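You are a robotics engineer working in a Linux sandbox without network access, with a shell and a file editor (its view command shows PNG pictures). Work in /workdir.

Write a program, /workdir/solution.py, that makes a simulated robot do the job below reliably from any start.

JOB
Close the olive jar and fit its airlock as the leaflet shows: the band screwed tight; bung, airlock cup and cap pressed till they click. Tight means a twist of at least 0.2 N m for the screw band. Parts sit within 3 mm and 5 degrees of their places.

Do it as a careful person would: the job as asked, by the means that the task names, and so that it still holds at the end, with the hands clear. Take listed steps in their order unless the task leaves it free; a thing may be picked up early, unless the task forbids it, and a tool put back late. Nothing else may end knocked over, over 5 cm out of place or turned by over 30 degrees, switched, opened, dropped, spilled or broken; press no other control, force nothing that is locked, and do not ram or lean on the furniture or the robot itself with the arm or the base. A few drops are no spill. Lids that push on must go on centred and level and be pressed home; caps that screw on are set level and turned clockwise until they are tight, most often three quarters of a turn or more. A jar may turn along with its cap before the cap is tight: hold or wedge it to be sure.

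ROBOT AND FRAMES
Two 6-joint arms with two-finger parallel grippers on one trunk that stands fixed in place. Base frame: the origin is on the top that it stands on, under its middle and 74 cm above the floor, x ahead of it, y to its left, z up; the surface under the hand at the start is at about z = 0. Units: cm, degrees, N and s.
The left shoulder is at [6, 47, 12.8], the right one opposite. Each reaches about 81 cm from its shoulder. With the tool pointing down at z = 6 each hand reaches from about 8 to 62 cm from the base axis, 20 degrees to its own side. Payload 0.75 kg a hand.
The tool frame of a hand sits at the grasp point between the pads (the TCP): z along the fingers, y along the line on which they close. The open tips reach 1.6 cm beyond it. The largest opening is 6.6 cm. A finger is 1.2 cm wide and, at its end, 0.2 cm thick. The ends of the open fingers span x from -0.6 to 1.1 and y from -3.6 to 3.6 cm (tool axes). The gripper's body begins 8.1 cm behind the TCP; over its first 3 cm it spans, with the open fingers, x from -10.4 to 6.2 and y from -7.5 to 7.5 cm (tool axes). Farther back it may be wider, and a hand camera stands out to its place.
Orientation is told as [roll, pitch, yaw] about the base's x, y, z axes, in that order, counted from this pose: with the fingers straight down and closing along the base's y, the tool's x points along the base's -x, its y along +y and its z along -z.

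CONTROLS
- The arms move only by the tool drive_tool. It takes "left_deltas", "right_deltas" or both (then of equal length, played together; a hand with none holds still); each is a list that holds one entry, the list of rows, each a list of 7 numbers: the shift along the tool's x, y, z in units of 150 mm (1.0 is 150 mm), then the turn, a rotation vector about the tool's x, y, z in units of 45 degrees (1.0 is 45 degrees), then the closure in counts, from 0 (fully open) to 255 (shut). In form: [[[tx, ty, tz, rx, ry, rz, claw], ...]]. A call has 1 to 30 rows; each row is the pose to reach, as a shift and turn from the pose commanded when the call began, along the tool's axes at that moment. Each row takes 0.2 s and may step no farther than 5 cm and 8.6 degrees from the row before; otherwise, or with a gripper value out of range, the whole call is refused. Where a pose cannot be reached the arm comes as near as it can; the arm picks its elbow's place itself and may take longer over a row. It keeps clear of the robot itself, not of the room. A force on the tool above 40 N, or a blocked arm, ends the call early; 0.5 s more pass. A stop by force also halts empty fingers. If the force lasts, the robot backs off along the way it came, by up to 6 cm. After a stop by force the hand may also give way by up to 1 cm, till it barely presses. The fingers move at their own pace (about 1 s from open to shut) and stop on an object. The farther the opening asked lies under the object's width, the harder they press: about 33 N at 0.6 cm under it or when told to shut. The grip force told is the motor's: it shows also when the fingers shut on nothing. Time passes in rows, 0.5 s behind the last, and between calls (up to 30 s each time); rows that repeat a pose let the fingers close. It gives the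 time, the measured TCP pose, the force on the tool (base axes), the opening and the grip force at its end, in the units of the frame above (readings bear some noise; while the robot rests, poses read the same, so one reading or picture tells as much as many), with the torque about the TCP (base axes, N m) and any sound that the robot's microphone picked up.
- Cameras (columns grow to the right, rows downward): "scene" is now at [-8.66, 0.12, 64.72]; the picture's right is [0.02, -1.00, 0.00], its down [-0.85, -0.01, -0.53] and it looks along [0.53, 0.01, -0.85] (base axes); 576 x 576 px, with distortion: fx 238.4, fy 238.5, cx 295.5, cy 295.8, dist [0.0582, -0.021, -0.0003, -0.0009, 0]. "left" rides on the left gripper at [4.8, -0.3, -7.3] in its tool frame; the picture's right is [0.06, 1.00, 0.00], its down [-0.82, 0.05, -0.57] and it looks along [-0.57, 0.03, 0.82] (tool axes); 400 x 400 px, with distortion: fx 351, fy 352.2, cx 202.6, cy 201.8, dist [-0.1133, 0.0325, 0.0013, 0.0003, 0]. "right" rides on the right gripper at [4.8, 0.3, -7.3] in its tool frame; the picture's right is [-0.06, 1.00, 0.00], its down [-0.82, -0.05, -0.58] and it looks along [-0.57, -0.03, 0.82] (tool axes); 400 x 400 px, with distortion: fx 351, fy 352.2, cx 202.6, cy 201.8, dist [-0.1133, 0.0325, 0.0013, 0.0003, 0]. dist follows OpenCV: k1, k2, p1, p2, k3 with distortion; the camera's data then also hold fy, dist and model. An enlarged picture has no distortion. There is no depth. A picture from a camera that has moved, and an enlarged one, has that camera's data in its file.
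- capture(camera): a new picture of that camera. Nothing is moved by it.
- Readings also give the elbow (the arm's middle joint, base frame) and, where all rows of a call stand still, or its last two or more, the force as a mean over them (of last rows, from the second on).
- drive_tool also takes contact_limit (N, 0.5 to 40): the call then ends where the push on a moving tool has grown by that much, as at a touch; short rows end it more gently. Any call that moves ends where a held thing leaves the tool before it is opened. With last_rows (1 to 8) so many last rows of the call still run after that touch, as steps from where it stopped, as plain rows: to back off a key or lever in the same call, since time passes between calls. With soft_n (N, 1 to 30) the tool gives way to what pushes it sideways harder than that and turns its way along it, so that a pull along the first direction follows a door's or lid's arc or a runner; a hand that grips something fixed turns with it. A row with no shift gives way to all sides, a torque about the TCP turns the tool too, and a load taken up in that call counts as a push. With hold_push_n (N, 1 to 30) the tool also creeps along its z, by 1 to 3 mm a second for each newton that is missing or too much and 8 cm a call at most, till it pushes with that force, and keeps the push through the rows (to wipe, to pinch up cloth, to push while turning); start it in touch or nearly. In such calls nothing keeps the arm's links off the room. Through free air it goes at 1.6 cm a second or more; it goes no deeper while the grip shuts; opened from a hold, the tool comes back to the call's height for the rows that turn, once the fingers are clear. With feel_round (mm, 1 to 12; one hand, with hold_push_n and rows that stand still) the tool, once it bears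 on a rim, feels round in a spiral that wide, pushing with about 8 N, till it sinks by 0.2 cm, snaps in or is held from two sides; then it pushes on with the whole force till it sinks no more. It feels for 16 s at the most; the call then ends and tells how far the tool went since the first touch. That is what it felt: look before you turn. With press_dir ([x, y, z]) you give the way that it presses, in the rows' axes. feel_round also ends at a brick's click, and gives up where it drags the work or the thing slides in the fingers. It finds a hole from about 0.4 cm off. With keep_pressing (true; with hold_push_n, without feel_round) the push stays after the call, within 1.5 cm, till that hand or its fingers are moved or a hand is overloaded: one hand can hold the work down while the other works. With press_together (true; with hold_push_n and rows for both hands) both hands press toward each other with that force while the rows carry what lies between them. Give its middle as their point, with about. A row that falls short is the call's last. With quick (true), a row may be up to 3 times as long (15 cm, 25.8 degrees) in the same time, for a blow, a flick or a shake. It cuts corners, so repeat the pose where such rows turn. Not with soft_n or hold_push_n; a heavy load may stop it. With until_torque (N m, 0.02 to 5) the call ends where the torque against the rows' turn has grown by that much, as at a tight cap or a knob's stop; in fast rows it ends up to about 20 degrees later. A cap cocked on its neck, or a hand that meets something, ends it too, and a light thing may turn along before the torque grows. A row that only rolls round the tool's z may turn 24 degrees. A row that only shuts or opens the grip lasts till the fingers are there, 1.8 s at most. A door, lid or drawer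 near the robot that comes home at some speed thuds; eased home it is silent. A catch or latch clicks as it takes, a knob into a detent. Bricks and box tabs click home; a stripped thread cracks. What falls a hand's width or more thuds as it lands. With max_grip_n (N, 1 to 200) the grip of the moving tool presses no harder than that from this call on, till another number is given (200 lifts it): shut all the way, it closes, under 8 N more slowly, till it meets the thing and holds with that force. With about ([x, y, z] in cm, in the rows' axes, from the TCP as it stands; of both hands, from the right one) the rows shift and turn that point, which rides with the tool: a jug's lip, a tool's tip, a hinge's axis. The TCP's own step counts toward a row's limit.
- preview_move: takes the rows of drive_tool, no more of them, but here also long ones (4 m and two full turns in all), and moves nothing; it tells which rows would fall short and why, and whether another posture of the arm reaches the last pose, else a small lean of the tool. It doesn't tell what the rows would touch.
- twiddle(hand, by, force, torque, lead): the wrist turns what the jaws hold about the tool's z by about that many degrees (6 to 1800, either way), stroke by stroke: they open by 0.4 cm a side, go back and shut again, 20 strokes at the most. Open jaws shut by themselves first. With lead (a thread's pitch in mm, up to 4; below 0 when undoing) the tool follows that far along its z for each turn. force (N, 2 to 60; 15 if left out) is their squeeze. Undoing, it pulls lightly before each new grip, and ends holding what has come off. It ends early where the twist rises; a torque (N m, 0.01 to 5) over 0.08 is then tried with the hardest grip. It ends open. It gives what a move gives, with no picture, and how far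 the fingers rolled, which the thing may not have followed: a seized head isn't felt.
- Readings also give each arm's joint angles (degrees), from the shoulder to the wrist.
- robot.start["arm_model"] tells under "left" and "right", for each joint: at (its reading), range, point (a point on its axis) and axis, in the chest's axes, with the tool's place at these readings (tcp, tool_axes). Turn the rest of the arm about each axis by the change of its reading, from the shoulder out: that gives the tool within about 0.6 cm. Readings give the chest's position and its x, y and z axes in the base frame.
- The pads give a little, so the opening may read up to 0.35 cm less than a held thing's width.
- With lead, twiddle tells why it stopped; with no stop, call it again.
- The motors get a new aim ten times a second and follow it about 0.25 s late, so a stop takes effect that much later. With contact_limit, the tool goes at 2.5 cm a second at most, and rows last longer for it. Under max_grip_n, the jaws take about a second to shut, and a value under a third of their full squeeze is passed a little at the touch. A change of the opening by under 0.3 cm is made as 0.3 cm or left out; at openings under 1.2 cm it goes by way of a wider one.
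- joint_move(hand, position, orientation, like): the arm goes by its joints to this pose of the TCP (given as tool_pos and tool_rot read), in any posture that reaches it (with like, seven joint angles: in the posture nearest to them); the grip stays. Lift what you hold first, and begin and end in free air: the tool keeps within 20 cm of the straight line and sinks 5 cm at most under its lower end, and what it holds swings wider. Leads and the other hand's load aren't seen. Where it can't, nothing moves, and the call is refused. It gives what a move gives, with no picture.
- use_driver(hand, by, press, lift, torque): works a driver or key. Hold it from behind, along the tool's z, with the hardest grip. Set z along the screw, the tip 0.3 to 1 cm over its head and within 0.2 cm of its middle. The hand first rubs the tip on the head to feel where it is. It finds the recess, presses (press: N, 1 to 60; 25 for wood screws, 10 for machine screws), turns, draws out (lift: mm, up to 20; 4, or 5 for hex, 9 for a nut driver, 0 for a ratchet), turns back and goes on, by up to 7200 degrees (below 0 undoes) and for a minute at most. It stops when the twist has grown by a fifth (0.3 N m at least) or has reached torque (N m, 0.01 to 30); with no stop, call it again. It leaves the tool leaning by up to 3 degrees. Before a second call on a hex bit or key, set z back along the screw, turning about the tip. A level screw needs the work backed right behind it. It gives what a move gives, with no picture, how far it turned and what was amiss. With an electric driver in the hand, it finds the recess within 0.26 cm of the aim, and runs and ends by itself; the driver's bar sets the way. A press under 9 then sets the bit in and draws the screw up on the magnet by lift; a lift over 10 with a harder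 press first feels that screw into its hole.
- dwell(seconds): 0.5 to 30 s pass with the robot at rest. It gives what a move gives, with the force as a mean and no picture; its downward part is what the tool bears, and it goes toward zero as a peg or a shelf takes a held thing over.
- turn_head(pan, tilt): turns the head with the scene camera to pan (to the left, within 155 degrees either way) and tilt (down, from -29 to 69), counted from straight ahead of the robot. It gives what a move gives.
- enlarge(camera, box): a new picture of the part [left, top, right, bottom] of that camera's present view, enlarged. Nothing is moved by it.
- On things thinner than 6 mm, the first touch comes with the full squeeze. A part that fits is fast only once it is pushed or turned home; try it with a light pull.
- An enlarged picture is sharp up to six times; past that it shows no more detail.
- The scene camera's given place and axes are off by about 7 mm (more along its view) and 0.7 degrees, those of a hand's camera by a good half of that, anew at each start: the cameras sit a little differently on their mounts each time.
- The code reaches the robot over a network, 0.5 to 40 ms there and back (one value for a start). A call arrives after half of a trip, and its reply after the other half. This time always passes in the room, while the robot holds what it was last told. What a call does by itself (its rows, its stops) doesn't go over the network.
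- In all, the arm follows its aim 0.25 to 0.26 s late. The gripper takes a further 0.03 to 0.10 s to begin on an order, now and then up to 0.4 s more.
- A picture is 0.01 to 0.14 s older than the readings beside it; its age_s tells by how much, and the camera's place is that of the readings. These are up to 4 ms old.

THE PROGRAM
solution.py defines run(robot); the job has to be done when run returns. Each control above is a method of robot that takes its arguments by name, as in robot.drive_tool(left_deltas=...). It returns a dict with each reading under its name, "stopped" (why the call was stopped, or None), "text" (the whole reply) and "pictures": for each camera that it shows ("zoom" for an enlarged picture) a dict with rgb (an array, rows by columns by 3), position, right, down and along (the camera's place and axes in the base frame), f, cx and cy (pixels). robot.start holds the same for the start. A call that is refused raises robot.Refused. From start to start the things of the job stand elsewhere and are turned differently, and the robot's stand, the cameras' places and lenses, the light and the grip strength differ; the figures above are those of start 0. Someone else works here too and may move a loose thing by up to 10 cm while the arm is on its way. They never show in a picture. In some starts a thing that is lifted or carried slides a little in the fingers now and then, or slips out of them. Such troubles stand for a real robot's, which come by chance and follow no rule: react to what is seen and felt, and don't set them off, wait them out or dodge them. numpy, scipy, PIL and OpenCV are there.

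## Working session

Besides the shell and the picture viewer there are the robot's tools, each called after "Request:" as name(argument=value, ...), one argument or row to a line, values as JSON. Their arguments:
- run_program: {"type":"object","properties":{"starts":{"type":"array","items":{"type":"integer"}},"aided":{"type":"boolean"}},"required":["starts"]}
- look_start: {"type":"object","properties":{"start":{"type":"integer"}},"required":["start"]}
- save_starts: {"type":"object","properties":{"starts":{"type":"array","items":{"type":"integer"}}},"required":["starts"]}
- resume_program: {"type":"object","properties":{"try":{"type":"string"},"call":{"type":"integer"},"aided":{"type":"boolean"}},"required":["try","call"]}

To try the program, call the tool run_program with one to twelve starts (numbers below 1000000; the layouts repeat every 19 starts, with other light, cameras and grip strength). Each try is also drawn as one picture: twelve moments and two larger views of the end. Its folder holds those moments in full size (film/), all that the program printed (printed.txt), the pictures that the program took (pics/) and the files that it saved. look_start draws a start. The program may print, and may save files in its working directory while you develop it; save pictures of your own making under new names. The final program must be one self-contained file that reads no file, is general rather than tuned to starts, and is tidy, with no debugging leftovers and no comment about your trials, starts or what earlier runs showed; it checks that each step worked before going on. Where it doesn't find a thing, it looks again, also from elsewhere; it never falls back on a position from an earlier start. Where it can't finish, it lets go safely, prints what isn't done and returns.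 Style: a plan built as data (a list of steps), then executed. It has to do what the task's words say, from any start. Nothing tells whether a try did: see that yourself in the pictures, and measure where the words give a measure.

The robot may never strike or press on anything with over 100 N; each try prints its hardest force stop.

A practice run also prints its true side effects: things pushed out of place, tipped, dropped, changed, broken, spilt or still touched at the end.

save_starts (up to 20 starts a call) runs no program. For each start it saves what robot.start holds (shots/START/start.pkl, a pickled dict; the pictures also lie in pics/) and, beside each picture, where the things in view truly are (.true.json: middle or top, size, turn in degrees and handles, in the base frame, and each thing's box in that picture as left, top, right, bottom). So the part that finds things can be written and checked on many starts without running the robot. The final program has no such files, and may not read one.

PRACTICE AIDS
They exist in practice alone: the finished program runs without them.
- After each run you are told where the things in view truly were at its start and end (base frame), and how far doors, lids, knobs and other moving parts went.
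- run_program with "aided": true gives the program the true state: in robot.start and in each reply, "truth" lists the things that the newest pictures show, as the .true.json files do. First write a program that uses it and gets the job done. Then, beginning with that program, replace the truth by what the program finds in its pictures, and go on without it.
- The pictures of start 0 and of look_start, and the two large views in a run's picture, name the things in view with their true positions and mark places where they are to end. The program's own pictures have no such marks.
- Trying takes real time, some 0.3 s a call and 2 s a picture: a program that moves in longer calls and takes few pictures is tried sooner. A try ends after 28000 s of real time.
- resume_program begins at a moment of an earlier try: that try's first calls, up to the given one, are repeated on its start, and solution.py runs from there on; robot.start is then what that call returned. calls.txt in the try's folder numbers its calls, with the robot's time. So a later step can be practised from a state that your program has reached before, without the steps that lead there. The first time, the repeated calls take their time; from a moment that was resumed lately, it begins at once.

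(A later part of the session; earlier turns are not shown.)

```bash
cd /workdir && sed -n 1,340p src/h_job.py
```

```text
# ---------------------------------------------------------------- the job

IN_VIEW = np.array([-1.0, 0.0, 7.5])    # where in the tool's frame an empty hand has what it looks at
TILTS = range(-40, 51, 5)               # how far the tool can lean just above the table
PLACE_LIMIT = 0.27                      # how far from its place a part may end
STROKE, SCREW_PUSH, SCREW_TORQUE, THREAD = 100.0, 10.0, 0.28, 450.0
JAR_RANGE = 53.5                        # how far from a shoulder the jar may stand for a hand to work upright on it
TROUBLES = 24


def backed(pose, distance):
    """The pose drawn back along the line of sight of the hand's camera."""
    return pose[0] - distance * pose[1] @ (-0.57, 0.0, 0.82), pose[1]


def stack_height(names):
    """How high the jar stands with those parts on it."""
    return max([SHAPES["jar"].height] + [PARTS[name].top for name in names])


def resting(body, slant):
    """The body set on the table at a slant, under where it is."""
    laid = Body(body.parts, SHAPES[body.name].foot_height(slant) * UP, slanted(slant, bearing(body.axis)))
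    return laid.moved(flat(body.middle - laid.middle))


class Job:
    def __init__(self, robot):
        self.link = Link(robot)
        self.hands = self.link.hands
        self.room = Room(self.hands)
        self.hold = None                # how the part in hand is held
        self.clicks = {}                # for each part brought to the jar: the clicks that had been heard till then
        self.descents, self.searches = 0, 0     # counted so that no two go the same way
        self.pushed = False             # whether the jar has been slid nearer; then a cm more is allowed it
        self.turned = 0.0               # how far the band has been turned
        self.sightings = {}             # where each hand last saw the jar, for their readings differ
        self.offsets = {}               # how far each seated part is off the axis of what it sits on

    @property
    def jar(self):
        return self.room.things["jar"]

    def seat(self, part):
        return Body(((part.name, 0.0),), self.jar.at(part.seat))

    def stack(self, *names, proud=0.0):
        """The named things as they stand on the jar, the last of them so much above its seat."""
        feet = [(PARTS[name].seat if name in PARTS else 0.0) + proud * (name == names[-1]) for name in names]
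        return Body(tuple(zip(names, feet)), self.jar.pos)

    def nearest(self, point):
        return sorted(self.hands, key=lambda hand: np.linalg.norm(hand.shoulder - point))

    def remoteness(self, point):
        return min(sideways(hand.shoulder - point) for hand in self.hands)

    # -- choosing hands and grasps

    def grasp(self, hand, part, body, pitch, rise=5.0, spare=3.0, margin=0.0, suit=lambda axes: True):
        """The best tool axes that suit for holding the part at a pitch where the body is, or None."""
        best, most = None, -np.inf
        first = bearing(body.axis if sideways(body.axis) > 0.02 else body.pos - hand.shoulder)
        for azimuth in first + np.arange(0, 360, 180 if sideways(body.axis) > 0.4 else 15):
            axes = body.frame() @ tool_axes(azimuth, pitch)
            poses = [part.pose(body, axes, clear) for clear in (0.0, rise / 2, rise)]
            if any(hand.inverse(*pose, spare + hand.caution) is None for pose in poses[::-2]):
                continue
            joints = hand.inverse(*poses[0])
            touched = (part.name, None if body.loose else "jar")
            free = min(self.room.clearance(hand, pose, part.gape(body), touched, margin=margin) for pose in poses)
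            merit = min(free, 4.0) - 0.005 * abs(joints[5]) - 0.02 * abs(joints[3])
            if free > SAFE and merit > most and suit(axes):
                best, most = axes, merit
        return best

    def lookouts(self, hand, part, axes, margin=0.0):
        """Free poses near the jar from which the camera sees the jar's top past the held part."""
        x, y, z = part.past
        for at in ((x, y, z), (x, -y, z + 1.0), (x + 1.0, y / 2 + 2.0, z - 2.0), (x + 1.0, -y / 2 - 2.0, z - 2.0)):
            pose = hand.reaching(self.jar.at(self.room.stack_top), axes, at)
            if self.room.clearance(hand, pose, part.width, load=hand.load, margin=margin) > SAFE:
                yield pose

    def ways_to_seat(self, part):
        """Hands, pitches and tool axes with which the part can be set in its place, the best first.

        Ways that stretch an arm count only where there are no others."""
        def way(hand, pitch, spare):
            return hand, pitch, self.grasp(hand, part, self.seat(part), pitch, part.entry - part.seat + 2.0, spare,
                                           suit=lambda axes: any(self.lookouts(hand, part, axes, 0.5)))

        for spare in (4.0, 3.0, 2.0, 1.0, 0.0):
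            ways = [way(hand, pitch, spare) for pitch in part.pitches for hand in self.nearest(self.jar.pos)]
            if ways := [found for found in ways if found[2] is not None]:
                return ways
        raise Trouble(f"no hand can reach the place of the {part.name}")

    def free_spots(self, body, slant):
        """Ways to set the body on the table at a slant, clear of everything, the roomiest first."""
        grid = np.array([(x, y, 0.0) for x in range(9, 47, 3) for y in range(-36, 37, 3)])
        gaps = self.room.gaps(grid, [body.name])
        merit = np.minimum(gaps, 13.0) - 0.04 * np.linalg.norm(grid - body.middle, axis=1)
        for spot in grid[[i for i in np.argsort(-merit) if gaps[i] > 5.5]]:
            for azimuth in range(0, 360, 30 if slant else 360):
                yield resting(replace(body, axis=slanted(90.0, azimuth)), slant).moved_to(spot)

    def way_down(self, part, body, holders, takers=()):
        """How one of the holders, as (hand, pitch), can set the body down: as nearly as usual as may be, and where
        one of the takers can grasp it."""
        usual = SHAPES[part.name].rests[0]
        for slant in sorted(range(0, 181, 5), key=lambda degrees: abs(degrees - usual - 1)):
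            able = [(hand, pitch) for hand, pitch in holders
                    if any(TILTS[0] <= (pitch + side * slant + 180) % 360 - 180 <= TILTS[-1] for side in (1, -1))]
            for spot in self.free_spots(body, slant) if able else ():
                grasps = (self.grasp(hand, part, spot, pitch, spare=4.5, margin=1.0) for hand, pitch in takers)
                if not takers or any(axes is not None for axes in grasps):
                    for hand, pitch in able[:8]:
                        axes = self.grasp(hand, part, spot, pitch)
                        if axes is not None:
                            return hand, pitch, spot, axes
            if able and takers:
                break
        raise Trouble(f"no hand can bring the {part.name} to a better place")

    def ways_to_lift(self, body, margin):
        """For each hand and pitch with which the body can be taken as it lies: the tool axes."""
        hold = PARTS[body.name].suiting(body)
        pitches = dict.fromkeys((tilt + side * round(body.slant) + 180) % 360 - 180
                                for tilt in sorted(TILTS, key=abs) for side in (1, -1))
        grasps = {(hand, pitch): self.grasp(hand, hold, body, pitch, margin=margin)
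                  for pitch in pitches for hand in self.hands}
        return {holder: axes for holder, axes in grasps.items() if axes is not None}

    def way_to_screw(self, part):
        """The hand and the tool axes at the start of a stroke, tilted and turned aside as little as may be."""
        seat = self.seat(part).moved(part.short * UP)
        for tilt, aside in sorted(product(range(0, 45, 2), range(-90, 91, 30)), key=lambda w: w[0] + 0.1 * abs(w[1])):
            for hand in self.nearest(seat.pos):
                middle = bearing(seat.pos - hand.shoulder) + aside
                stroke = [tool_axes(middle + share * STROKE, tilt) for share in (0.5, 0.0, -0.5)]
                poses = [part.pose(seat, axes, clear) for axes in stroke for clear in (0.0, 3.0)]
                if all(hand.inverse(*pose, 2.3 + hand.caution / 2) is not None
                       and self.room.clearance(hand, pose, touched=["jar"]) > SAFE for pose in poses):
                    return hand, stroke[0]
        raise Trouble(f"no hand can turn the {part.name}")

    def way_to_push(self, margin):
        """A hand, its poses and the goal for a push low on the glass that brings the jar nearer, or None.

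        The outer face of an open finger pushes; it looks a little forward, for the finger is a wedge."""
        def cost(way):
            crowding = max(radius + 4.5 - rest.gaps(here + way[None])[0], 0.0)
            length = max(0.1 * sideways(way), 0.6 * sideways(way) - 2.0)
            return max(self.remoteness(here + way), JAR_RANGE - 2.2) + length + 0.4 * crowding

        here, radius, rest = flat(self.jar.pos), SHAPES["glass"].radius, copy(self.room)
        rest.things = {name: body for name, body in self.room.things.items() if name != "jar"}
        least = min(radius + 1.0, rest.gaps(here[None])[0] - 0.3)
        ways = [far * heading(azimuth) for far in range(3, 14) for azimuth in range(0, 360, 10)]
        ways = [way for way in ways if self.remoteness(here + way) < self.remoteness(here) - 1.0
                and rest.gaps(np.linspace(here, here + way, 8)).min() > least]
        for way, hand, side, tilt in product(sorted(ways, key=cost), self.hands, (1, -1), (60, 70)):
            axes = tool_axes(bearing(way) - 72.0 * side, tilt)
            touch = here - radius * unit(way) + 6.0 * UP - axes @ (0.0, 4.2 * side, -0.9)
            poses = [(touch + far * unit(way), axes) for far in np.linspace(-3.0, sideways(way) + 0.3, 4)]
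            if all(hand.inverse(*pose, 2.5) is not None and rest.clearance(hand, pose, margin=margin) > SAFE
                   for pose in poses):
                return hand, poses, here + way
        return None

    # -- getting about

    def travel(self, hand, goal):
        for other in self.hands:
            if other is not hand:
                self.park(other)
        high = hand.reaching(goal[0] + 2.0 * UP, goal[1])
        hand.play(self.room.route(hand, high) + line(high, (goal[0], high[1]), 0.8))

    def park(self, hand):
        if not hand.parked:
            hand.play(self.room.route(hand, hand.home))

    # -- looking

    def head_charts(self, places):
        """Charts of the whole table and of the parts of it round the places."""
        whole = View(self.link.picture("scene"))
        whole.white = table_white(whole)
        boxes = [frame_round(whole.project([(x, y, 0.0)]), whole.size, 200) for x, y in places]
        return [Chart(whole)] + [Chart(View(self.link.picture("scene", box), whole.white)) for box in boxes]

    def hand_charts(self, places):
        """Charts of the table round the places, one after the other, as a hand sees it from high above."""
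        for place in (np.array([x, y, 0.0]) for x, y in places):
            hand = self.nearest(place)[0]
            way, poses = flat(place - hand.shoulder), []
            for out in np.clip(sideways(way) - np.array([2.0, 9.0, 16.0]), 22.0, 42.0):
                tilt = np.degrees(np.arctan2(sideways(way) - out + 5.0, 35.0)) - 17.0
                poses.append((flat(hand.shoulder) + out * unit(way) + 30.0 * UP, tool_axes(bearing(way), tilt)))
            hand.claw = 0.0
            self.travel(hand, max(poses, key=lambda pose: min(self.room.clearance(hand, pose), 2 * SAFE)))
            yield Chart(hand.view())

    def survey(self):
        """Chart the table from the head: the jar, the things in the way and the parts that lie loose."""
        for hand in self.hands:
            self.park(hand)
        whole, *near = self.head_charts([(24.0, y) for y in (0.0, 28.0, -28.0)])
        known = [flat(self.jar.pos)] if self.room.things else []
        nearby = [place + far * heading(a) for place in known for far in (4.5, 9.0) for a in range(0, 360, 40)]
        from_above = (([chart], known) for chart in self.hand_charts([(25, 0), (40, 10), (40, -10)]))
        for charts, places in chain([([whole, *near], known), ([whole], nearby)], from_above):
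            jars = [jar for chart in charts for jar in chart.jars(places) if self.room.on_table(jar.pos, 6.0)]
            if jars:
                break
        else:
            raise Trouble("the jar is not to be seen")
        jar = max(jars, key=lambda body: body.support)
        self.sightings = {hand: pos for hand, pos in self.sightings.items() if sideways(pos - jar.pos) < 2.5}
        holders = [column for chart in near for column in chart.holder() if self.room.on_table(column, 2.0)]
        self.room.fixtures = np.reshape(whole.leaflet() + holders, (-1, 4))
        self.room.things = {"jar": jar}
        self.room.things.update(sorted_out([body for chart in near for body in chart.parts(PARTS, self.room)]))

    def find(self, name):
        """Where the part lies; if that is not known, the head looks to the table's ends and the hands all over it.

        What turns up in such a search is charted once more from above."""
        def charts():
            yield from self.head_charts([*product((6, 48), (30, -30)), (30, 58), (30, -58)])[1:]
            self.searches += 1
            places = np.array([1.4 * self.jar.pos[:2], *product((14, 42), (12, -12, 30, -30))])
            yield from self.hand_charts(places + 3.0 * heading(137.5 * self.searches)[:2])

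        for chart in charts() if name not in self.room.things else ():
            seen = chart.parts(ORDER[ORDER.index(name):], self.room)
            self.room.things = {**sorted_out(seen), **self.room.things}
            if name in self.room.things:
                above = next(self.hand_charts([self.room.things[name].middle[:2]]))
                self.room.things.update(sorted_out(above.parts([name], self.room)))
                break
        if name not in self.room.things:
            self.room.in_vain.clear()
            raise Trouble(f"the {name} is nowhere to be seen")
        return self.room.things[name]

    @staticmethod
    def sight(hand, body, reach, lean):
        """Measure a body near where it is expected, and what the hand holds, in one picture; gives body and view."""
        points = [spread(body.hull(), 0.8 * reach + 0.2)] + ([spread(hand.held.hull(), 0.5)] if hand.load else [])
        view = hand.view(np.vstack(points))
        held = [hand.refit_load(view)] if hand.load else []
        seen = fit(view, body, reach, min(0.6 * reach, 1.0), lean, held)
        if body.name == "jar" and reach >= 1.0:
            seen = off_thread(view, seen, lean, held)
        elif len(body.parts) > 1 and lean > 1.0 and seen.support < 0.7:
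            guesses = [body.moved(0.0, turn(4.0 * heading(a)), body.at(body.span[1])) for a in range(0, 360, 90)]
            other = max((fit(view, guess, reach, 0.6, lean, held) for guess in guesses), key=lambda found: found.credit)
            seen = other if other.credit > seen.credit + 0.15 else seen
        return seen, view

    def note_jar(self, hand, stack):
        """Take the jar's place from a sighting of what is stacked on it, and the tool's lean from its axis."""
        self.jar.pos = self.sightings[hand] = hand.level(stack).pos
        return replace(stack, pos=self.jar.pos, axis=UP)

    def recognise(self, hand, body):
        """A part as a first close look shows it, which may be elsewhere or the other way round than was thought."""
        seen, view = self.sight(hand, body, 3.0, 4.0 if body.loose and not body.upset else 5.0)
        if sideways(seen.axis) > 0.5:
            hinge = unit(np.cross(UP, seen.axis))
            guesses = [seen.moved(0.0, turn(end * UP) @ turn(dip * hinge)) for end in (0, 180) for dip in (0, 7, -7)]
            seen = max((fit(view, guess, 2.5, 0.7, 4.0) for guess in guesses),
                       key=lambda found: found.credit + 3.0 * fill(view, found) + 0.09 * found.axis @ seen.axis)
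        elif body.loose and (seen.support < 0.75 or seen.detail < 0.5):
            seen = second_guess(view, seen)
        if not body.loose and seen.support < 0.75:
            guesses = [seen.moved(step) for step in spread(np.zeros(3), 0.8)]
            seen = max([seen] + [fit(view, guess, 1.5, 1.0, 5.0) for guess in guesses], key=lambda found: found.credit)
        if body.loose and (seen.support < 0.75 or seen.detail < 0.5):
            charted = Chart(hand.view()).parts([body.name], self.room)
            sightings = [(seen, view)] + [self.sight(hand, other, 1.5, 4.0) for other in charted]
            seen = max(sightings, key=lambda s: s[0].credit + fill(s[1], s[0]) + 0.1 * (s[0] is seen))[0]
        return confirmed(seen, 0.55)

    def hover(self, hand, body, pose_over, within):
        """Look and move until the hand waits at its pose over the body; gives the body as last seen."""
        for reach in (1.2, 0.6, 0.6, 0.6):
            hand.settle(*pose_over(body), within / 2)
            body = confirmed(self.sight(hand, body, reach, 1.0)[0])
            if sideways(pose_over(body)[0] - hand.pos) < within:
                break
        return body

    def gauge(self, hand, part):
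        """The part as it is on the jar, how far that is from its seat and how far from upright.

        What it sits on is measured in the same picture, if that shows well; a part that then seems to be
        under its seat is nearer to the camera than it seems."""
        body, stack = hand.held or self.seat(part), self.stack(*part.sits_on)
        view = hand.view(np.vstack([spread(body.hull(), 0.8 if hand.load else 1.5), spread(stack.hull(), 0.5)]))
        if hand.load:
            body = hand.refit_load(view, [stack])
        else:
            raised = body.moved((part.entry - part.seat) * UP)
            guesses = [body, raised] + [raised.moved(0.0, turn(20.0 * heading(a))) for a in range(0, 360, 90)]
            body = best_fit(view, guesses, 0.8, 12.0, [stack])
            body.support *= fill(view, body, [stack]) > 0.4
        seen = fit(view, stack, 0.5, 0.3, 0.5, [body])
        if seen.support > 0.7 and fill(view, seen, [body]) > 0.7:
            stack, ray = seen, body.middle - view.eye
            body = body.moved(ray * max(stack.at(part.seat)[2] - body.pos[2], 0.0) / min(ray[2], -1.0))
        return body, body.pos - stack.at(part.seat), angle(body.axis, stack.axis)

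    def come_over(self, part):
        """Have an empty hand look down on a part's place on the jar from close by."""
        hand = min(self.hands, key=lambda near: np.linalg.norm(near.pos - self.jar.at(part.top)))
        if hand.axes[2, 2] < -0.8 and np.linalg.norm(hand.pos - self.jar.at(part.top)) < 10.0:
            hand.stroke(*hand.pose)
            return hand
        hand = self.nearest(self.jar.pos)[0]
        self.jar.pos, height = self.sightings.get(hand, self.jar.pos), max(part.top, self.room.stack_top)
        axes = hand.reaching(self.jar.at(height + 8.0), tool_axes(bearing(self.jar.pos - hand.shoulder), 15.0))[1]
        self.travel(hand, hand.reaching(self.jar.at(height), axes, IN_VIEW))
        for reach in (2.5, 0.8):
            seen, view = self.sight(hand, self.stack(*part.sits_on, part.name), reach, 0.05)
            if seen.support < 0.6:
                stacks = (self.stack(*part.sits_on, part.name, proud=0.9), self.stack(*part.sits_on))
                raised, bare = (fit(view, stack, reach, 1.0, 0.05) for stack in stacks)
                seen = max(seen, raised, bare, key=lambda stack: stack.support - 0.15 * (stack is bare))
            self.note_jar(hand, confirmed(seen, 0.25))
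            if reach > 1.0:
                hand.settle(self.jar.at(height + 4.0), axes, 0.3)
        return hand

    def in_place(self, part):
```

```bash
cd /workdir && sed -n 341,669p src/h_job.py
```

```text
        """Whether the part is where it belongs; if it lies askew on the jar, the room is told so."""
        body, miss, slant = self.gauge(self.come_over(part), part)
        if body.support > 0.5:
            if miss[2] < part.proud and sideways(miss) < part.astray and slant < part.askew:
                self.offsets[part.name] = flat(miss)
                return True
            self.room.things.setdefault(part.name, body)
        return False

    # -- handling a part

    def take(self, hand, part, axes):
        """Pick the part up and give it as it lay; gives None if it lies otherwise than was thought."""
        body = self.room.things[part.name]
        rise = body.hull()[:, 2].max() - body.at(part.pinch)[2] + part.bite + 0.7
        hand.claw = 255.0 * (1 - part.gape(body) / FULL_OPENING)
        looks = [hand.reaching(body.at(part.pinch), axes, far * IN_VIEW + (rise - 1.5) * UP) for far in (1, 0.7, 0.4)]
        self.travel(hand, max(looks, key=lambda pose: min(self.room.clearance(hand, pose), SAFE)))
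        usual = body.loose and not body.upset
        for reach in (None, 1.0, 0.6, 0.6, 0.6):
            before = body
            body = self.sight(hand, body, reach, reach if usual else 5.0)[0] if reach else self.recognise(hand, body)
            if angle(body.axis, before.axis) > 25.0 or sideways(body.middle - before.middle) > 3.0:
                self.room.things[part.name] = resting(body, body.rest) if body.loose and body.rest is not None else body
                return None
            usual &= body.rest is not None
            self.room.things[part.name] = body = hand.level(confirmed(body)) if usual else confirmed(body)
            if sideways(body.axis) > 0.5:
                axes = turn((bearing(body.axis) - bearing(before.axis)) * UP) @ axes
            goal = part.pose(body, axes)[0]
            if reach and sideways(goal - hand.pos) < 0.13 and np.linalg.norm(turn_vector(axes @ hand.axes.T)) < 2.0:
                break
            hand.stroke(*part.pose(body, axes, rise))
        hand.shift(goal + 0.15 * UP - hand.pos, 0.6)
        hand.grip(0.0, part.force)
        if hand.opening < 0.5 * part.width - 0.2:
            raise Trouble(f"the fingers have missed the {part.name}")
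        hand.held, self.hold = body, part
        del self.room.things[part.name]
        self.room.in_vain.clear()
        hand.shift(5.0 * UP)
        hand.refit_load(hand.view(spread(hand.held.hull(), 0.9)))
        return body

    @staticmethod
    def carrying(hand, body, axes, clear=0.0):
        """The pose near the given axes that brings the held part to where the body is, raised by clear."""
        axes = turn(swing(axes @ hand.load.axis, body.axis)) @ axes
        return body.pos - axes @ hand.load.pos + clear * UP, axes

    def set_down(self, hand, part, spot, axes):
        """Put the held part on the table; a flat one that comes down on its edge is drawn along until it lies."""
        pos, axes = self.carrying(hand, spot, axes)
        self.travel(hand, (pos + 4.0 * UP, axes))
        hand.settle(pos + 1.5 * UP, axes, 0.5)
        shape, way = SHAPES[part.name], [(pos - 0.8 * UP, axes)]
        if shape.radius > 0.75 * shape.height and 20.0 < spot.slant < 115.0:
            back = -heading(bearing(spot.axis))
            sink = shape.foot_height(spot.slant) + part.pinch * (spot.axis[2] - 1.0) - 0.3
            way = [(pos + 0.7 * UP, axes), (pos + 2.5 * back - 0.7 * UP, axes),
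                   (pos + 4.0 * back - sink * UP, turn(swing(axes[:, 2], -UP) / 2) @ axes)]
        for pose in way:
            for _ in range(2):
                stopped = hand.play(line(hand.pose, pose, 0.3), contact_limit=8.0)["stopped"]
                if not stopped or hand.pos[2] < pos[2] + 0.7:
                    break
        self.room.things[part.name] = resting(hand.held, spot.slant)
        hand.let_go(2.2)
        hand.shift(6.0 * UP)

    def relay(self, wanted):
        """Bring a part nearer to being seated: right way up, or within reach of a hand that can seat it.

        If no hand can get at it, a part that lies in the way is moved, or else the fingers go in very close."""
        neighbours = [(other, 0.0) for name, other in self.room.things.items() if name in PARTS and other.loose
                      and 0.0 < sideways(other.middle - wanted.middle) < 8.0]
        for body, margin in [(wanted, 0.0), *neighbours, (wanted, -0.6), (wanted, -1.3)]:
            if grasps := self.ways_to_lift(body, margin):
                break
        else:
            raise Trouble(f"no hand can get at the {wanted.name}")
        hold = PARTS[body.name].suiting(body)
        takers = [] if body.upset else [way[:2] for way in self.ways_to_seat(hold)[:6]]
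        hand, pitch, spot, axes = self.way_down(hold, body, grasps, takers)
        if lay := self.take(hand, hold, grasps[hand, pitch]):
            table = lay.loose * (lay.pos[2] - resting(lay, lay.slant).pos[2])
            self.set_down(hand, hold, spot.moved(table * UP), axes)
            if body.upset:
                self.survey()

    def fetch(self, part):
        """Take the part with a grasp that can seat it, by way of other places if need be; gives hand and axes."""
        for _ in range(7):
            body = self.find(part.name)
            self.room.in_vain.append(body.middle)
            ways = [] if body.upset else self.ways_to_seat(part)
            ways = ((hand, self.grasp(hand, part, body, pitch), axes) for hand, pitch, axes in ways)
            hand, axes, seat_axes = next((way for way in ways if way[1] is not None), (None, None, None))
            if not hand:
                self.relay(body)
            elif self.take(hand, part, axes):
                return hand, seat_axes
        raise Trouble(f"no grasp can seat the {part.name}")

    def approach(self, hand, part, axes):
        """Bring the held part near the jar and find the jar's top; a doubtful sighting calls for another."""
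        self.jar.pos = self.sightings.get(hand, self.jar.pos)
        for pose, reach in zip(self.lookouts(hand, part, axes), (3.0, 5.0, 3.0, 5.0)):
            self.travel(hand, pose)
            seen = self.sight(hand, self.stack(*part.sits_on), reach, 1.5)[0]
            if seen.support > 0.55:
                expected, self.jar.pos = self.jar.pos, hand.level(seen).pos
                if seen.support > 0.75 or np.linalg.norm(self.jar.pos - expected) < 2.0:
                    return
        raise Trouble(f"the place of the {part.name} is not to be seen")

    def align(self, hand, part, axes, bias):
        """Bring the held part into line just above its entry, less a bias; gives how far it is above its seat."""
        stack = self.stack(*part.sits_on)
        hand.settle(*backed(self.carrying(hand, stack, axes, part.entry + part.look[0]), part.look[1]), 0.2)
        stack, view = self.sight(hand, stack, 1.0, 1.5)
        mate = refine(view, replace(confirmed(stack), parts=stack.parts[-1:]), 0.05,
                      [hand.held, replace(stack, parts=stack.parts[:-1])][:len(stack.parts)], (0.3, 0.3, 0.01))
        offset = np.clip(flat(mate.pos - stack.pos), -0.15, 0.15) - bias
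        stack = hand.level(stack)
        for within in np.linspace(0.07, 0.16, 7):
            hand.settle(*self.carrying(hand, stack.moved(offset), axes, part.entry + part.hover), 0.05)
            stack = self.note_jar(hand, confirmed(self.sight(hand, stack, 0.4, 0.1)[0], 0.4))
            miss = hand.held.pos - stack.at(part.seat) - offset
            if sideways(miss) < within:
                break
        if sideways(miss) > 0.5:
            raise Trouble(f"the {part.name} does not come into line with its place")
        return miss[2]

    def insert(self, part):
        """Fetch a part, lower it into its place and let go of it.

        If it ends off the axis, the next aim allows for that; if it catches on a rim, the next aim is a new one."""
        hand, axes = self.fetch(part)
        self.clicks[part.name] = self.link.clicks
        self.room.stack_top = stack_height(ORDER[:ORDER.index(part.name)])
        self.approach(hand, part, axes)
        grasp, bias = hand.load, np.zeros(3)
        for _ in range(6):
            self.descents += 1
            hand.bear_down(self.align(hand, part, axes, bias) - part.short, part.push)
            _, miss, slant = self.gauge(hand, part)
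            hand.ease()
            if miss[2] > part.proud and part.feel:
                hand.feel(part.feel)
                _, miss, slant = self.gauge(hand, part)
            if miss[2] < part.proud and sideways(miss) < part.play and slant < part.askew + 5.0:
                hand.let_go(part.release)
                self.room.stack_top = max(self.room.stack_top, part.top)
                hand.shift((self.jar.at(self.room.stack_top)[2] + 1.5 - hand.fingers().middle[2]) * UP, 0.8)
                return
            bias = bias + 0.7 * flat(miss) if miss[2] < part.proud else 0.09 * heading(137.5 * self.descents)
            hand.shift((part.entry + 1.5 - part.seat - miss[2]) * UP, 0.8)
            if angle(grasp.axis, hand.load.axis) > 20.0 or (hand.load.pos - grasp.pos) @ grasp.axis > 0.7:
                break
        raise Trouble(f"the {part.name} does not go into its place")

    def press(self, hand, body, spot, opening, force, drag=None):
        """Press with the finger tips on a spot, told in the body's frame, and drag it if told how.

        Gives whether the tips stayed on the spot."""
        axes = hand.axes

        def pose_over(target, clear=1.5):
            return target.pos + target.frame() @ spot + clear * UP - FINGER_TIP * axes[:, 2], axes

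        hand.grip(opening)
        body = self.hover(hand, body, pose_over, 0.12)
        hand.bear_down(hand.pos[2] - pose_over(body, -0.2)[0][2], force)
        stayed = hand.pos[2] > pose_over(body, -0.6)[0][2]
        if drag:
            drag()
        hand.ease()
        hand.shift(2.0 * UP, 0.8)
        hand.stroke(*pose_over(body, 2.5))
        return stayed

    def bring_near(self):
        """If the jar stands too far out, slide it nearer, for it is too heavy to lift."""
        for _ in range(4):
            if self.remoteness(self.jar.pos) < JAR_RANGE + self.pushed:
                return
            way = self.way_to_push(2.0) or self.way_to_push(0.0)
            if not way:
                return
            hand, poses, goal = way
            hand.claw = 0.0
            self.travel(hand, poses[0])
            hand.play(line(poses[0], poses[-1], 0.5))
            hand.play(line(hand.pose, poses[0], 1.0))
            self.jar.pos, self.sightings, self.pushed = goal, {}, True
            self.survey()

    # -- the steps of the plan

    def put(self, part):
        """Set a part in its place, unless it is there."""
        if part.name not in self.clicks or part.name in self.room.things or not self.in_place(part):
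            self.turned = 0.0
            self.insert(part)
            if not self.in_place(part):
                raise Trouble(f"the {part.name} does not lie in its place")

    def flatten(self, part):
        """Press a part down, then again where it stands high; where it rides on the rim it is dragged off it."""
        hand, top = self.come_over(part), SHAPES[part.name].height * UP
        self.press(hand, self.seat(part), top, part.tips, 12.0)
        for force in (8.0, 10.0, 12.0, 14.0, None):
            body, _, slant = self.gauge(hand, part)
            if confirmed(body) and slant < (1.5 if force else 3.0):
                return
            if force:
                low = unit(flat(body.axis))
                drag = partial(hand.shift, 0.05 * force * low, 0.1) if slant > 4.5 else None
                self.press(hand, body, top - part.aside * low, 0.0, force, drag)
                hand.grip(part.tips)
        self.room.things[part.name] = body
        self.insert(part)
        raise Trouble(f"the {part.name} had to be set in anew")

    def centre(self, part):
        """Drag a part until it hangs near the jar's axis and near that of the stack, which is a little off it.

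        Little of the part shows, so the hand aims by the stack."""
        hand, stack = self.come_over(part), self.stack(*part.sits_on)
        offset = self.offsets[part.sits_on[0]]
        offset = unit(offset) * min(sideways(offset), 0.15)
        for limit in np.linspace(0.7 * PLACE_LIMIT, PLACE_LIMIT, 8):
            stack, view = self.sight(hand, stack, 0.6, 1.5)
            seat = Body(((part.name, 0.0),), confirmed(stack).at(part.seat), stack.axis)
            miss = flat(confirmed(fit(view, seat, 0.6, 0.05, 0.05, [stack])).pos - seat.pos)
            if max(sideways(miss), sideways(miss + offset)) < limit:
                return
            stack, way = self.note_jar(hand, stack), -miss - offset / 2
            low_corner = 0.5 * np.tanh(-20.0 * hand.axes[2, 0]) * hand.axes[:, 0]
            self.press(hand, stack, part.top * UP + miss + way / 2 - low_corner, 0.0, 1.0, partial(hand.nudge, way))
        raise Trouble(f"the {part.name} hangs off the axis")

    def click(self, part):
        """Press a part until its click is heard, harder after each press that did not slide off."""
        force, top = 8.0, SHAPES[part.name].height * UP
        while self.link.clicks == self.clicks[part.name]:
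            if force > 26.0:
                raise Trouble(f"the {part.name} does not click")
            force += 3.5 if self.press(self.come_over(part), self.seat(part), top, part.tips, force) else 1.0

    def screw(self, part):
        """Turn the band clockwise, stroke by stroke, pressing the jar on the table so that it stays put.

        It is tight when it has gone down its thread and a fresh stroke meets the torque at once."""
        hand, axes = self.way_to_screw(part)
        self.jar.pos = self.sightings.get(hand, self.jar.pos)
        body = self.seat(part).moved(part.short * UP)
        hand.claw = 0.0
        self.travel(hand, hand.reaching(body.middle, axes, IN_VIEW))
        body = hand.level(confirmed(self.sight(hand, body, 2.5, 3.0)[0]))
        for _ in range(15):
            hand.play(line(hand.pose, part.pose(body, axes, 3.0), 3.0))
            body = self.hover(hand, body, lambda band: part.pose(band, axes, 2.2), 0.15)
            hand.bear_down(hand.pos[2] - part.pose(body, axes)[0][2])
            hand.grip(0.0)
            hand.bear_down(0.0, SCREW_PUSH)
            went, resisted = hand.twist(body.at(part.pinch), STROKE, SCREW_TORQUE)
            self.turned += went
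            hand.ease()
            hand.grip(FULL_OPENING)
            hand.shift(3.0 * UP, 0.8)
            if resisted and went < 20.0 and self.turned > THREAD:
                return
        raise Trouble(f"the {part.name} does not get tight")

    # -- running the plan

    def withdraw(self):
        """Get the hands clear and empty."""
        for hand in self.hands:
            if not hand.parked and self.room.things:
                hand.retreat()
            if hand.load:
                with suppress(Trouble):
                    hand.refit_load(hand.view(spread(hand.held.hull(), 2.0)))
                pitch = round(np.degrees(np.arctan2(-hand.load.axis[0], -hand.load.axis[2])))
                self.set_down(hand, self.hold, *self.way_down(self.hold, hand.held, [(hand, pitch)])[2:])

    def start_afresh(self, plan, step):
        """Chart the table anew; gives the step that puts the part now due, or an earlier one that has come off."""
        self.withdraw()
        self.survey()
        for hand in self.hands:
            if not hand.calibrated:
                hand.calibrate()
        self.bring_near()
        due = ORDER.index(plan[step][1])
        while due and ORDER[due - 1] in self.room.things and not self.in_place(PARTS[ORDER[due - 1]]):
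            due -= 1
        return plan.index(("put", ORDER[due]))

    def execute(self, plan):
        """Work through the steps, starting afresh after each trouble; gives those that are not done."""
        step = 0
        for _ in range(TROUBLES):
            try:
                step = self.start_afresh(plan, step)
                for action, name in plan[step:]:
                    getattr(self, action)(PARTS[name])
                    step += 1
                break
            except Trouble as trouble:
                print(f"{' '.join(plan[step])}: {trouble}")
        for _ in range(4):
            try:
                self.withdraw()
                for hand in self.hands:
                    self.park(hand)
                break
            except Trouble as trouble:
                print(f"withdrawing: {trouble}")
        return plan[step:]


def run(robot):
    left = Job(robot).execute(PLAN)
    print("not done: " + ", ".join(" ".join(step) for step in left) if left else "done")
```

```bash
cd /workdir && sed -n 170,222p runs/075_start312/calls.txt | cut -c1-220; ls runs/075_start312/pics | sed -n 1,400p | grep -E '^(17|18|19|20|21|22)' | grep png | tr '\n' ' '; cat dev/mont.py
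```

```text
170 348.5 s enlarge
171 350.2 s drive_tool
172 367.6 s drive_tool
173 367.6 s enlarge
174 373.4 s drive_tool
175 375.5 s drive_tool
176 377.6 s drive_tool
177 377.6 s enlarge
178 380.7 s drive_tool
179 382.9 s drive_tool
180 385.0 s drive_tool
181 387.1 s drive_tool
182 389.2 s drive_tool
183 391.3 s drive_tool
184 391.4 s enlarge
185 394.4 s drive_tool
186 394.4 s enlarge
187 399.9 s drive_tool
188 399.9 s enlarge
189 401.4 s drive_tool
190 402.6 s drive_tool
191 403.9 s drive_tool
192 406.0 s drive_tool
193 406.0 s enlarge
194 412.3 s drive_tool
195 412.3 s enlarge
196 413.6 s drive_tool
197 415.3 s drive_tool
198 417.0 s drive_tool
199 417.0 s enlarge
200 419.5 s drive_tool
201 419.5 s enlarge
202 422.1 s drive_tool
203 423.2 s drive_tool
204 424.7 s drive_tool
205 432.8 s drive_tool
206 433.7 s drive_tool
207 434.8 s drive_tool
208 436.2 s drive_tool
209 439.7 s drive_tool
210 441.4 s drive_tool
211 443.3 s drive_tool
212 445.2 s drive_tool
213 447.2 s drive_tool
214 449.1 s drive_tool
215 451.0 s drive_tool
216 451.0 s enlarge
217 452.4 s drive_tool
218 453.1 s drive_tool
219 454.2 s drive_tool
220 459.2 s drive_tool
221 459.2 s capture
222 459.3 s enlarge
171_zoom.png 173_zoom.png 175_zoom.png 179_zoom.png 183_zoom.png 186_zoom.png 194_zoom.png 196_zoom.png 198_zoom.png 202_zoom.png 206_zoom.png 214_zoom.png 216_zoom.png 218_zoom.png 223_zoom.png 226_zoom.png import cv2,numpy as np
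def mont(ims,cols,size=None,path='/workdir/m1.png',labels=None,rgb=True):
    out=[]
    for i,im in enumerate(ims):
        im=np.ascontiguousarray(im[...,::-1] if rgb else im).astype(np.uint8)
        if size: im=cv2.resize(im,(size,size),interpolation=cv2.INTER_AREA if size<im.shape[0] else cv2.INTER_CUBIC)
        if labels: cv2.putText(im,str(labels[i]),(4,16),0,0.5,(0,0,0),3); cv2.putText(im,str(labels[i]),(4,16),0,0.5,(255,255,255),1)
        out.append(im)
    while len(out)%cols: out.append(np.zeros_like(out[0]))
    cv2.imwrite(path,np.vstack([np.hstack(out[i:i+cols]) for i in range(0,len(out),cols)]))
```

```bash
cd /workdir && cat src/e_arm.py
```

```text
# ---------------------------------------------------------------- the arms

TOOL_DOWN = np.diag([-1.0, 1.0, -1.0])
UPPER_ARM, FOREARM, HAND_LENGTH, WRIST_REACH = np.array([6.0, 0.0, 30.0]), 30.0, 20.0, 60.3
JOINT_LOW = np.array([-173.0, -102.0, 20.0, -173.0, 5.0, -173.0])
JOINT_HIGH = np.array([173.0, 68.0, 172.0, 173.0, 124.0, 173.0])
JOINT_SLACK = np.array([1.1, 2.8, 1.7, 1.5, 1.5, 1.5])
JOINT_STIFFNESS = np.array([43.0, 265.0, 227.0, 10.0, 37.0, 10.0])
SHOULDER, ELBOW = 1, 2
FULL_OPENING = 6.6


class Trouble(Exception):
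    """Something did not go as it should."""


def confirmed(body, least=0.5):
    if body.support < least:
        raise Trouble(f"the {body.name} is not where it was expected")
    return body


def tool_axes(azimuth, tilt):
    """Fingers down, leaning by tilt towards the azimuth; they close across it, the camera trails."""
    return turn((0, 0, azimuth)) @ turn((0, -tilt, 0)) @ TOOL_DOWN


def frame_round(pixels, size, least):
    """A square box inside the picture that holds the pixels."""
    low, high = np.clip(pixels.min(0), 0, size), np.clip(pixels.max(0), 0, size)
    side = int(np.clip((high - low).max(), least, size.min()))
    corner = np.clip((low + high - side) / 2, 0, size - side).astype(int)
    return [int(v) for v in (*corner, *(corner + side))]


class Arm:
    """Kinematics of one arm; lean is how the tool truly stands against its reading, in the arm's plane."""

    def __init__(self, side, shoulder):
        self.side, self.shoulder = side, np.array(shoulder, float)
        self.sense = -1.0 if side == "left" else 1.0
        self.lean = np.zeros(3)
        self.caution = 0.0              # more room that plans leave it, once it has fallen short of a pose

    def fall_short(self):
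        self.caution = min(self.caution + 1.0, 3.0)
        raise Trouble(f"the {self.side} arm does not reach its goal")

    def plane(self, pos):
        return turn((0, 0, bearing(pos - self.shoulder)))

    def lean_at(self, pos):
        return turn(self.plane(pos) @ self.lean)

    def chain(self, q):
        """Elbow, wrist, TCP, tool axes and the six joint axes."""
        waist = turn((0, 0, self.sense * q[0]))
        elbow = self.shoulder + waist @ turn((0, q[1], 0)) @ UPPER_ARM
        forearm = waist @ turn((0, q[1] + q[2], 0)) @ turn((0, 0, self.sense * q[3]))
        wrist = elbow + FOREARM * forearm[:, 2]
        axes = forearm @ turn((0, q[4], 0)) @ turn((0, 0, self.sense * q[5]))
        hinges = [self.sense * UP, waist[:, 1], waist[:, 1], self.sense * forearm[:, 2], forearm[:, 1],
                  self.sense * axes[:, 2]]
        tcp = wrist + HAND_LENGTH * axes[:, 2]
        return elbow, wrist, tcp, self.lean_at(tcp) @ axes, np.array(hinges)

    def forward(self, q):
        return self.chain(q)[2:4]

    def jacobian(self, q):
        """Shift (cm) and turn (degrees) of the TCP for a degree of each joint."""
        elbow, wrist, tcp, _, hinges = self.chain(q)
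        pivots = np.array([self.shoulder, self.shoulder, elbow, wrist, wrist, wrist])
        return np.column_stack([np.radians(np.cross(hinges, tcp - pivots)), hinges]).T

    def reach(self, pos, axes):
        """From the shoulder to the wrist, as the readings have it."""
        return pos - HAND_LENGTH * self.lean_at(pos).T @ axes[:, 2] - self.shoulder

    def inverse(self, pos, axes, spare=0.0):
        """Joint angles with the elbow up, or None unless the pose is in reach with so many cm to spare."""
        reach, axes = self.reach(pos, axes), self.lean_at(pos).T @ axes
        upper, distance = np.linalg.norm(UPPER_ARM), np.linalg.norm(reach)
        if not 5.0 < distance < WRIST_REACH - spare:
            return None
        crook = angle(UP, UPPER_ARM)
        bend = np.degrees(np.arccos((distance ** 2 - upper ** 2 - FOREARM ** 2) / (2 * upper * FOREARM)))
        lift = np.degrees(np.arccos((distance ** 2 + upper ** 2 - FOREARM ** 2) / (2 * upper * distance)))
        q = [self.sense * bearing(reach), angle(UP, reach) - lift - crook, bend + crook]
        rest = (turn((0, 0, bearing(reach))) @ turn((0, q[1] + q[2], 0))).T @ axes
        q += [self.sense * bearing(rest[:, 2]), angle(UP, rest[:, 2]), self.sense * bearing(rest[2] * (-1, 1, 0))]
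        q, margin = np.array(q), min(3 * spare, 7.0)
        return q if np.all((q >= JOINT_LOW + margin) & (q <= JOINT_HIGH - margin)) else None

    def drawn_in(self, pos, axes, spare):
        """The pose, shifted level towards the shoulder if it is not in reach with so many cm to spare."""
        reach = self.reach(pos, axes)
        most = np.sqrt(max((WRIST_REACH - spare) ** 2 - reach[2] ** 2, 0.0))
        return pos - max(sideways(reach) - most, 0.0) * unit(flat(reach)), axes

    def glide(self, pose, point, step, count, resting):
        """Poses that shift and turn a point of the tool by equal steps, as well as may be with some joints at rest.

        The big joints have so much friction that they would not follow small changes anyway."""
        q, poses = self.inverse(*pose), []
        if q is None:
            self.fall_short()
        lever, moving = (point - pose[0]) @ pose[1], np.delete(np.arange(6), resting)
        for _ in range(4 * count):
            axes, jacobian = self.forward(q)[1], self.jacobian(q)
            jacobian[:3] += np.radians(np.cross(jacobian[3:].T, axes @ lever).T)
            weight = np.diag([1.0, 1.0, 1.0 if len(moving) > 4 else 0.0, 0.0, 0.0, 0.0])
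            weight[3:, 3:] = 0.1 * (np.eye(3) - 0.95 * np.outer(axes[:, 1], axes[:, 1]))
            q[moving] += np.linalg.lstsq(weight @ jacobian[:, moving], weight @ step / 4, rcond=1e-4)[0]
            poses.append(self.forward(q))
        return poses[3::4]

    def reaching(self, point, axes, at=(0.0, 0.0, 0.0)):
        """A pose that has the point at that place of the tool's frame, tilted as little as the arm needs."""
        for tilt in sorted(range(-30, 64, 3), key=abs):
            tilted = turn(-tilt * self.plane(point)[:, 1]) @ axes
            if self.inverse(point - tilted @ at, tilted, 2.5) is not None:
                return point - tilted @ at, tilted
        return point - axes @ at, axes


def line(start, goal, step):
    """Poses along the straight way between two poses."""
    shift, rotation = goal[0] - start[0], turn_vector(goal[1] @ start[1].T)
    count = int(max(np.linalg.norm(shift) / step, np.linalg.norm(rotation) / min(7.0, 5 * step))) + 1
    return [(start[0] + shift * k / count, turn(rotation * k / count) @ start[1]) for k in range(1, count + 1)]


class Hand(Arm):
    """One arm with its gripper and camera; load is what it holds, in the tool's frame."""

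    def __init__(self, link, side):
        start = link.robot.start
        super().__init__(side, np.add(start["arm_model"][side]["point"][1], start["chest position"]))
        self.link, self.claw, self.load = link, 0.0, None
        self.strain = np.zeros(6)
        self.camera = View(start["pictures"][side])
        self.camera.eye = (self.camera.eye - self.pos) @ self.axes
        self.camera.axes = self.axes.T @ self.camera.axes
        self.mount, self.calibrated = np.zeros(3), False
        rest = flat(self.shoulder) + (22.0, 4.0 * self.sense, 32.0)
        self.home = rest, tool_axes(bearing(rest - self.shoulder), 0.0)

    def reading(self, name):
        return self.link.state[f"{self.side}_{name}"]

    @property
    def pos(self):
        return np.array(self.reading("tool_pos"), float)

    @property
    def read_axes(self):
        return Rotation.from_euler("xyz", self.reading("tool_rot"), degrees=True).as_matrix() @ TOOL_DOWN

    @property
    def axes(self):
        return self.lean_at(self.pos) @ self.read_axes

    @property
    def pose(self):
        return self.pos, self.axes

    @property
    def joints(self):
        return np.delete(np.array(self.reading("joint angles"), float), 2)

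    @property
    def opening(self):
        return float(self.reading("grip_width"))

    @property
    def parked(self):
        return np.linalg.norm(self.pos - self.home[0]) < 4.0

    @property
    def held(self):
        return self.load and self.load.moved(self.pos, self.axes, np.zeros(3))

    @held.setter
    def held(self, body):
        self.load = body and body.moved(-self.pos, self.axes.T, self.pos)

    # -- moving

    def play(self, poses, **options):
        """Run through poses, told against the present reading; gives the last reply.

        The arm is never stretched out fully, for its elbow could swing through and stay there."""
        now, *reaches = (np.linalg.norm(self.reach(*pose)) for pose in (self.pose, *poses))
        if max(reaches) > max(now + 0.1, WRIST_REACH - 0.6):
            self.fall_short()
        poses = [(self.pos, self.read_axes)] + [(pos, self.lean_at(pos).T @ axes) for pos, axes in poses]
        for first in range(0, len(poses) - 1, 30):
            pos, axes = poses[first]
            rows = [[*(axes.T @ (p - pos) / 15.0), *(turn_vector(axes.T @ a) / 45.0), self.claw]
                    for p, a in poses[first + 1:first + 31]]
            reply = self.link.call("drive_tool", **{self.side + "_deltas": [np.array(rows).tolist()]}, **options)
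            if reply["stopped"]:
                self.strain[:] = 0.0
                if "left the tool" in reply["stopped"]:
                    self.load = None
                    raise Trouble(f"the {self.side} hand has lost what it held")
                if not {"contact_limit", "until_torque", "feel_round"} & set(options):
                    raise Trouble(f"the {self.side} arm {reply['stopped']}")
                break
            if "out of reach" in reply["text"]:
                self.fall_short()
        return reply

    def shift(self, shift, step=1.5, **options):
        return self.play(line(self.pose, (self.pos + shift, self.axes), step), **options)

    def stroke(self, pos, axes):
        """Come down on a pose with every joint sliding the same way each time, so that friction repeats."""
        q = self.inverse(pos, axes)
        jacobian = self.jacobian(self.joints if q is None else q)
        way = np.where(np.linalg.lstsq(jacobian, np.r_[-UP, 0, 0, 0], rcond=1e-3)[0] < -0.5, -1.0, 1.0)
        way[SHOULDER] = 1.0
        way[3] = -1.0 if jacobian[:3, 0] @ jacobian[:3, 3] > 0 else 1.0
        back = -jacobian @ (way * JOINT_SLACK)
        high = self.drawn_in(pos + flat(back[:3]) + max(back[2], 2.0) * UP, turn(back[3:]) @ axes, 1.5)
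        self.play(line(self.pose, high, 2.5) + [high] + line(high, (pos, axes), 0.8))

    def settle(self, pos, axes, within):
        """Stroke until the reading is that near to the pose, sideways."""
        for _ in range(6):
            self.stroke(pos, axes)
            if sideways(pos - self.pos) < within and abs(pos[2] - self.pos[2]) < 0.5:
                break
            within *= 1.15

    def bear_down(self, depth, force=0.0):
        """Go straight down, then wind up the soft joints just so that they push straight down with a force."""
        down, count = np.r_[-UP, 0, 0, 0], int(abs(depth) / 0.35) + 1
        rising = np.linalg.lstsq(self.jacobian(self.joints), down, rcond=1e-3)[0][SHOULDER] < 0
        point = self.held.middle if self.load else self.fingers().middle
        way = self.glide(self.pose, point, down * depth / count, count, [SHOULDER] if rising else [])
        q = self.inverse(*way[-1])
        q = self.joints if q is None else q
        torque = np.degrees(self.jacobian(q)[2]) / 100.0 * -force
        aim = q + np.degrees(torque / JOINT_STIFFNESS)
        self.play(way + line(way[-1], self.forward(aim), 0.5))
        self.strain += aim - self.joints

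    def nudge(self, shift):
        """Shift the tool by a few mm, adding to the command until the joints' friction gives way."""
        goal = self.pos + shift
        for _ in range(8):
            if (goal - self.pos) @ unit(shift) > 0.04:
                self.shift(0.6 * flat(goal - self.pos), 0.1)

    def feel(self, width):
        """Push down lightly and feel round in a spiral of so many mm until the tool sinks."""
        self.play([self.pose] * 2, hold_push_n=5.0, feel_round=width, press_dir=(-UP @ self.read_axes).tolist())

    def twist(self, point, degrees, torque):
        """Turn clockwise about a point, up to a torque; gives how far it went and whether it met that torque."""
        before = bearing(self.axes[:, 1])
        way = self.glide(self.pose, point, np.r_[0, 0, 0, -UP * degrees / 30], 30, [SHOULDER, ELBOW])
        stopped = self.play(way, until_torque=torque)["stopped"]
        return (before - bearing(self.axes[:, 1]) + 90.0) % 360.0 - 90.0, "torque grew" in (stopped or "")

    def ease(self):
        """Take back what the command has gone beyond the touch."""
        pos, axes = self.forward(self.joints - self.strain)
        self.strain[:] = 0.0
        self.play(line(self.pose, self.drawn_in(pos + 0.3 * UP, axes, 1.0), 0.8))

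    def retreat(self):
        """Get clear of whatever the hand is at, as well as the arm can."""
        for _ in range(0 if self.load else 4):
            with suppress(Trouble):
                self.let_go(0.6)
                if self.reading("grasp_force") < 1.0:
                    break
        with suppress(Trouble):
            self.ease()
        with suppress(Trouble):
            rise = np.clip(35.0 - self.pos[2], 0.0, 4.0) * UP
            self.play(line(self.pose, self.reaching(*self.drawn_in(self.pos + rise, self.axes, 2.6)), 1.5))

    def grip(self, opening, force=200.0):
        self.claw = float(np.clip(255.0 * (1 - opening / FULL_OPENING), 0, 255))
        self.play([self.pose] * 2, max_grip_n=force)

    def let_go(self, by):
        self.load = None
        self.grip(min(self.opening + by, FULL_OPENING))

    # -- looking

    def fingers(self):
        return Fingers(self.pos, self.axes, self.opening)

    def view(self, points=None):
        """A picture from the hand, enlarged round the given points."""
        box = None
        if points is not None:
            box = frame_round(self.camera.project((points - self.pos) @ self.axes - self.mount), self.camera.size, 100)
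        view = View(self.link.picture(self.side, box), self.camera.white)
        lean = self.lean_at(self.pos)
        view.eye = self.pos + lean @ (view.eye - self.pos) + self.axes @ self.mount
        view.axes = lean @ view.axes
        view.fingers = self.fingers().shadows(view)
        return view

    def calibrate(self):
        """Learn the camera's colour cast from the table, and its true place from the open fingers."""
        view = self.view()
        self.camera.white = view.white = table_white(view)
        found = fit(view, self.fingers(), 1.8, 2.5, 0.5)
        if found.support > 0.6:
            self.mount -= (found.pos - self.pos) @ self.axes
        self.calibrated = True

    def refit_load(self, view, others=()):
        """Measure anew how the part sits in the fingers, in which it may have given way, slid or swung."""
        pads, hinge = self.pos + (FINGER_TIP - 0.4) * self.axes[:, 2], self.axes[:, 1]
        ovals, bulge = SHAPES[self.load.name].ovals, np.cross(hinge, self.held.axis)
        if len(ovals) > 1:
            give = 0.55 * np.outer(bulge, bulge) - np.outer(hinge, hinge)
            shapes = [replace(self.held, squash=np.eye(3) + oval * give) for oval in ovals]
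            self.held = max(shapes, key=lambda body: fit(view, body, 0.7, 0.5, 3.0, others).support)
        guesses = [self.held.moved(0.0, turn(swung * hinge), pads) for swung in (0, 13, -13, 26, -26, 40, -40)]
        body = best_fit(view, guesses, 0.7, 8.0, others)
        if np.linalg.norm(body.middle - self.held.middle) > 2.5:
            raise Trouble(f"the {body.name} is not in the {self.side} hand")
        self.held = confirmed(body, 0.35 if fill(view, body, others) > 0.8 else 0.55)
        return self.held

    def level(self, body):
        """Learn the tool's lean from a body that is known to rest as usual; gives the body set right."""
        correction = swing(body.axis, slanted(SHAPES[body.parts[0][0]].rests[0], bearing(body.axis)))
        self.lean += correction @ self.plane(self.pos)
        return body.moved(0.0, turn(correction), self.pos)


class Link:
    """The robot, with its latest readings."""

    def __init__(self, robot):
        self.robot, self.state, self.clicks = robot, dict(robot.start), 0
        self.hands = [Hand(self, side) for side in ("left", "right")]

    def call(self, name, **arguments):
        try:
            reply = getattr(self.robot, name)(**arguments)
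        except self.robot.Refused as refusal:
            raise Trouble(f"the robot refused: {refusal}") from refusal
        self.state.update(reply)
        self.clicks += any(text.startswith("heard") and "snap" in text for text in reply["text"].splitlines())
        return reply

    def picture(self, camera, box=None):
        if box is None:
            return self.call("capture", camera=camera)["pictures"][camera]
        return self.call("enlarge", camera=camera, box=box)["pictures"]["zoom"]
```

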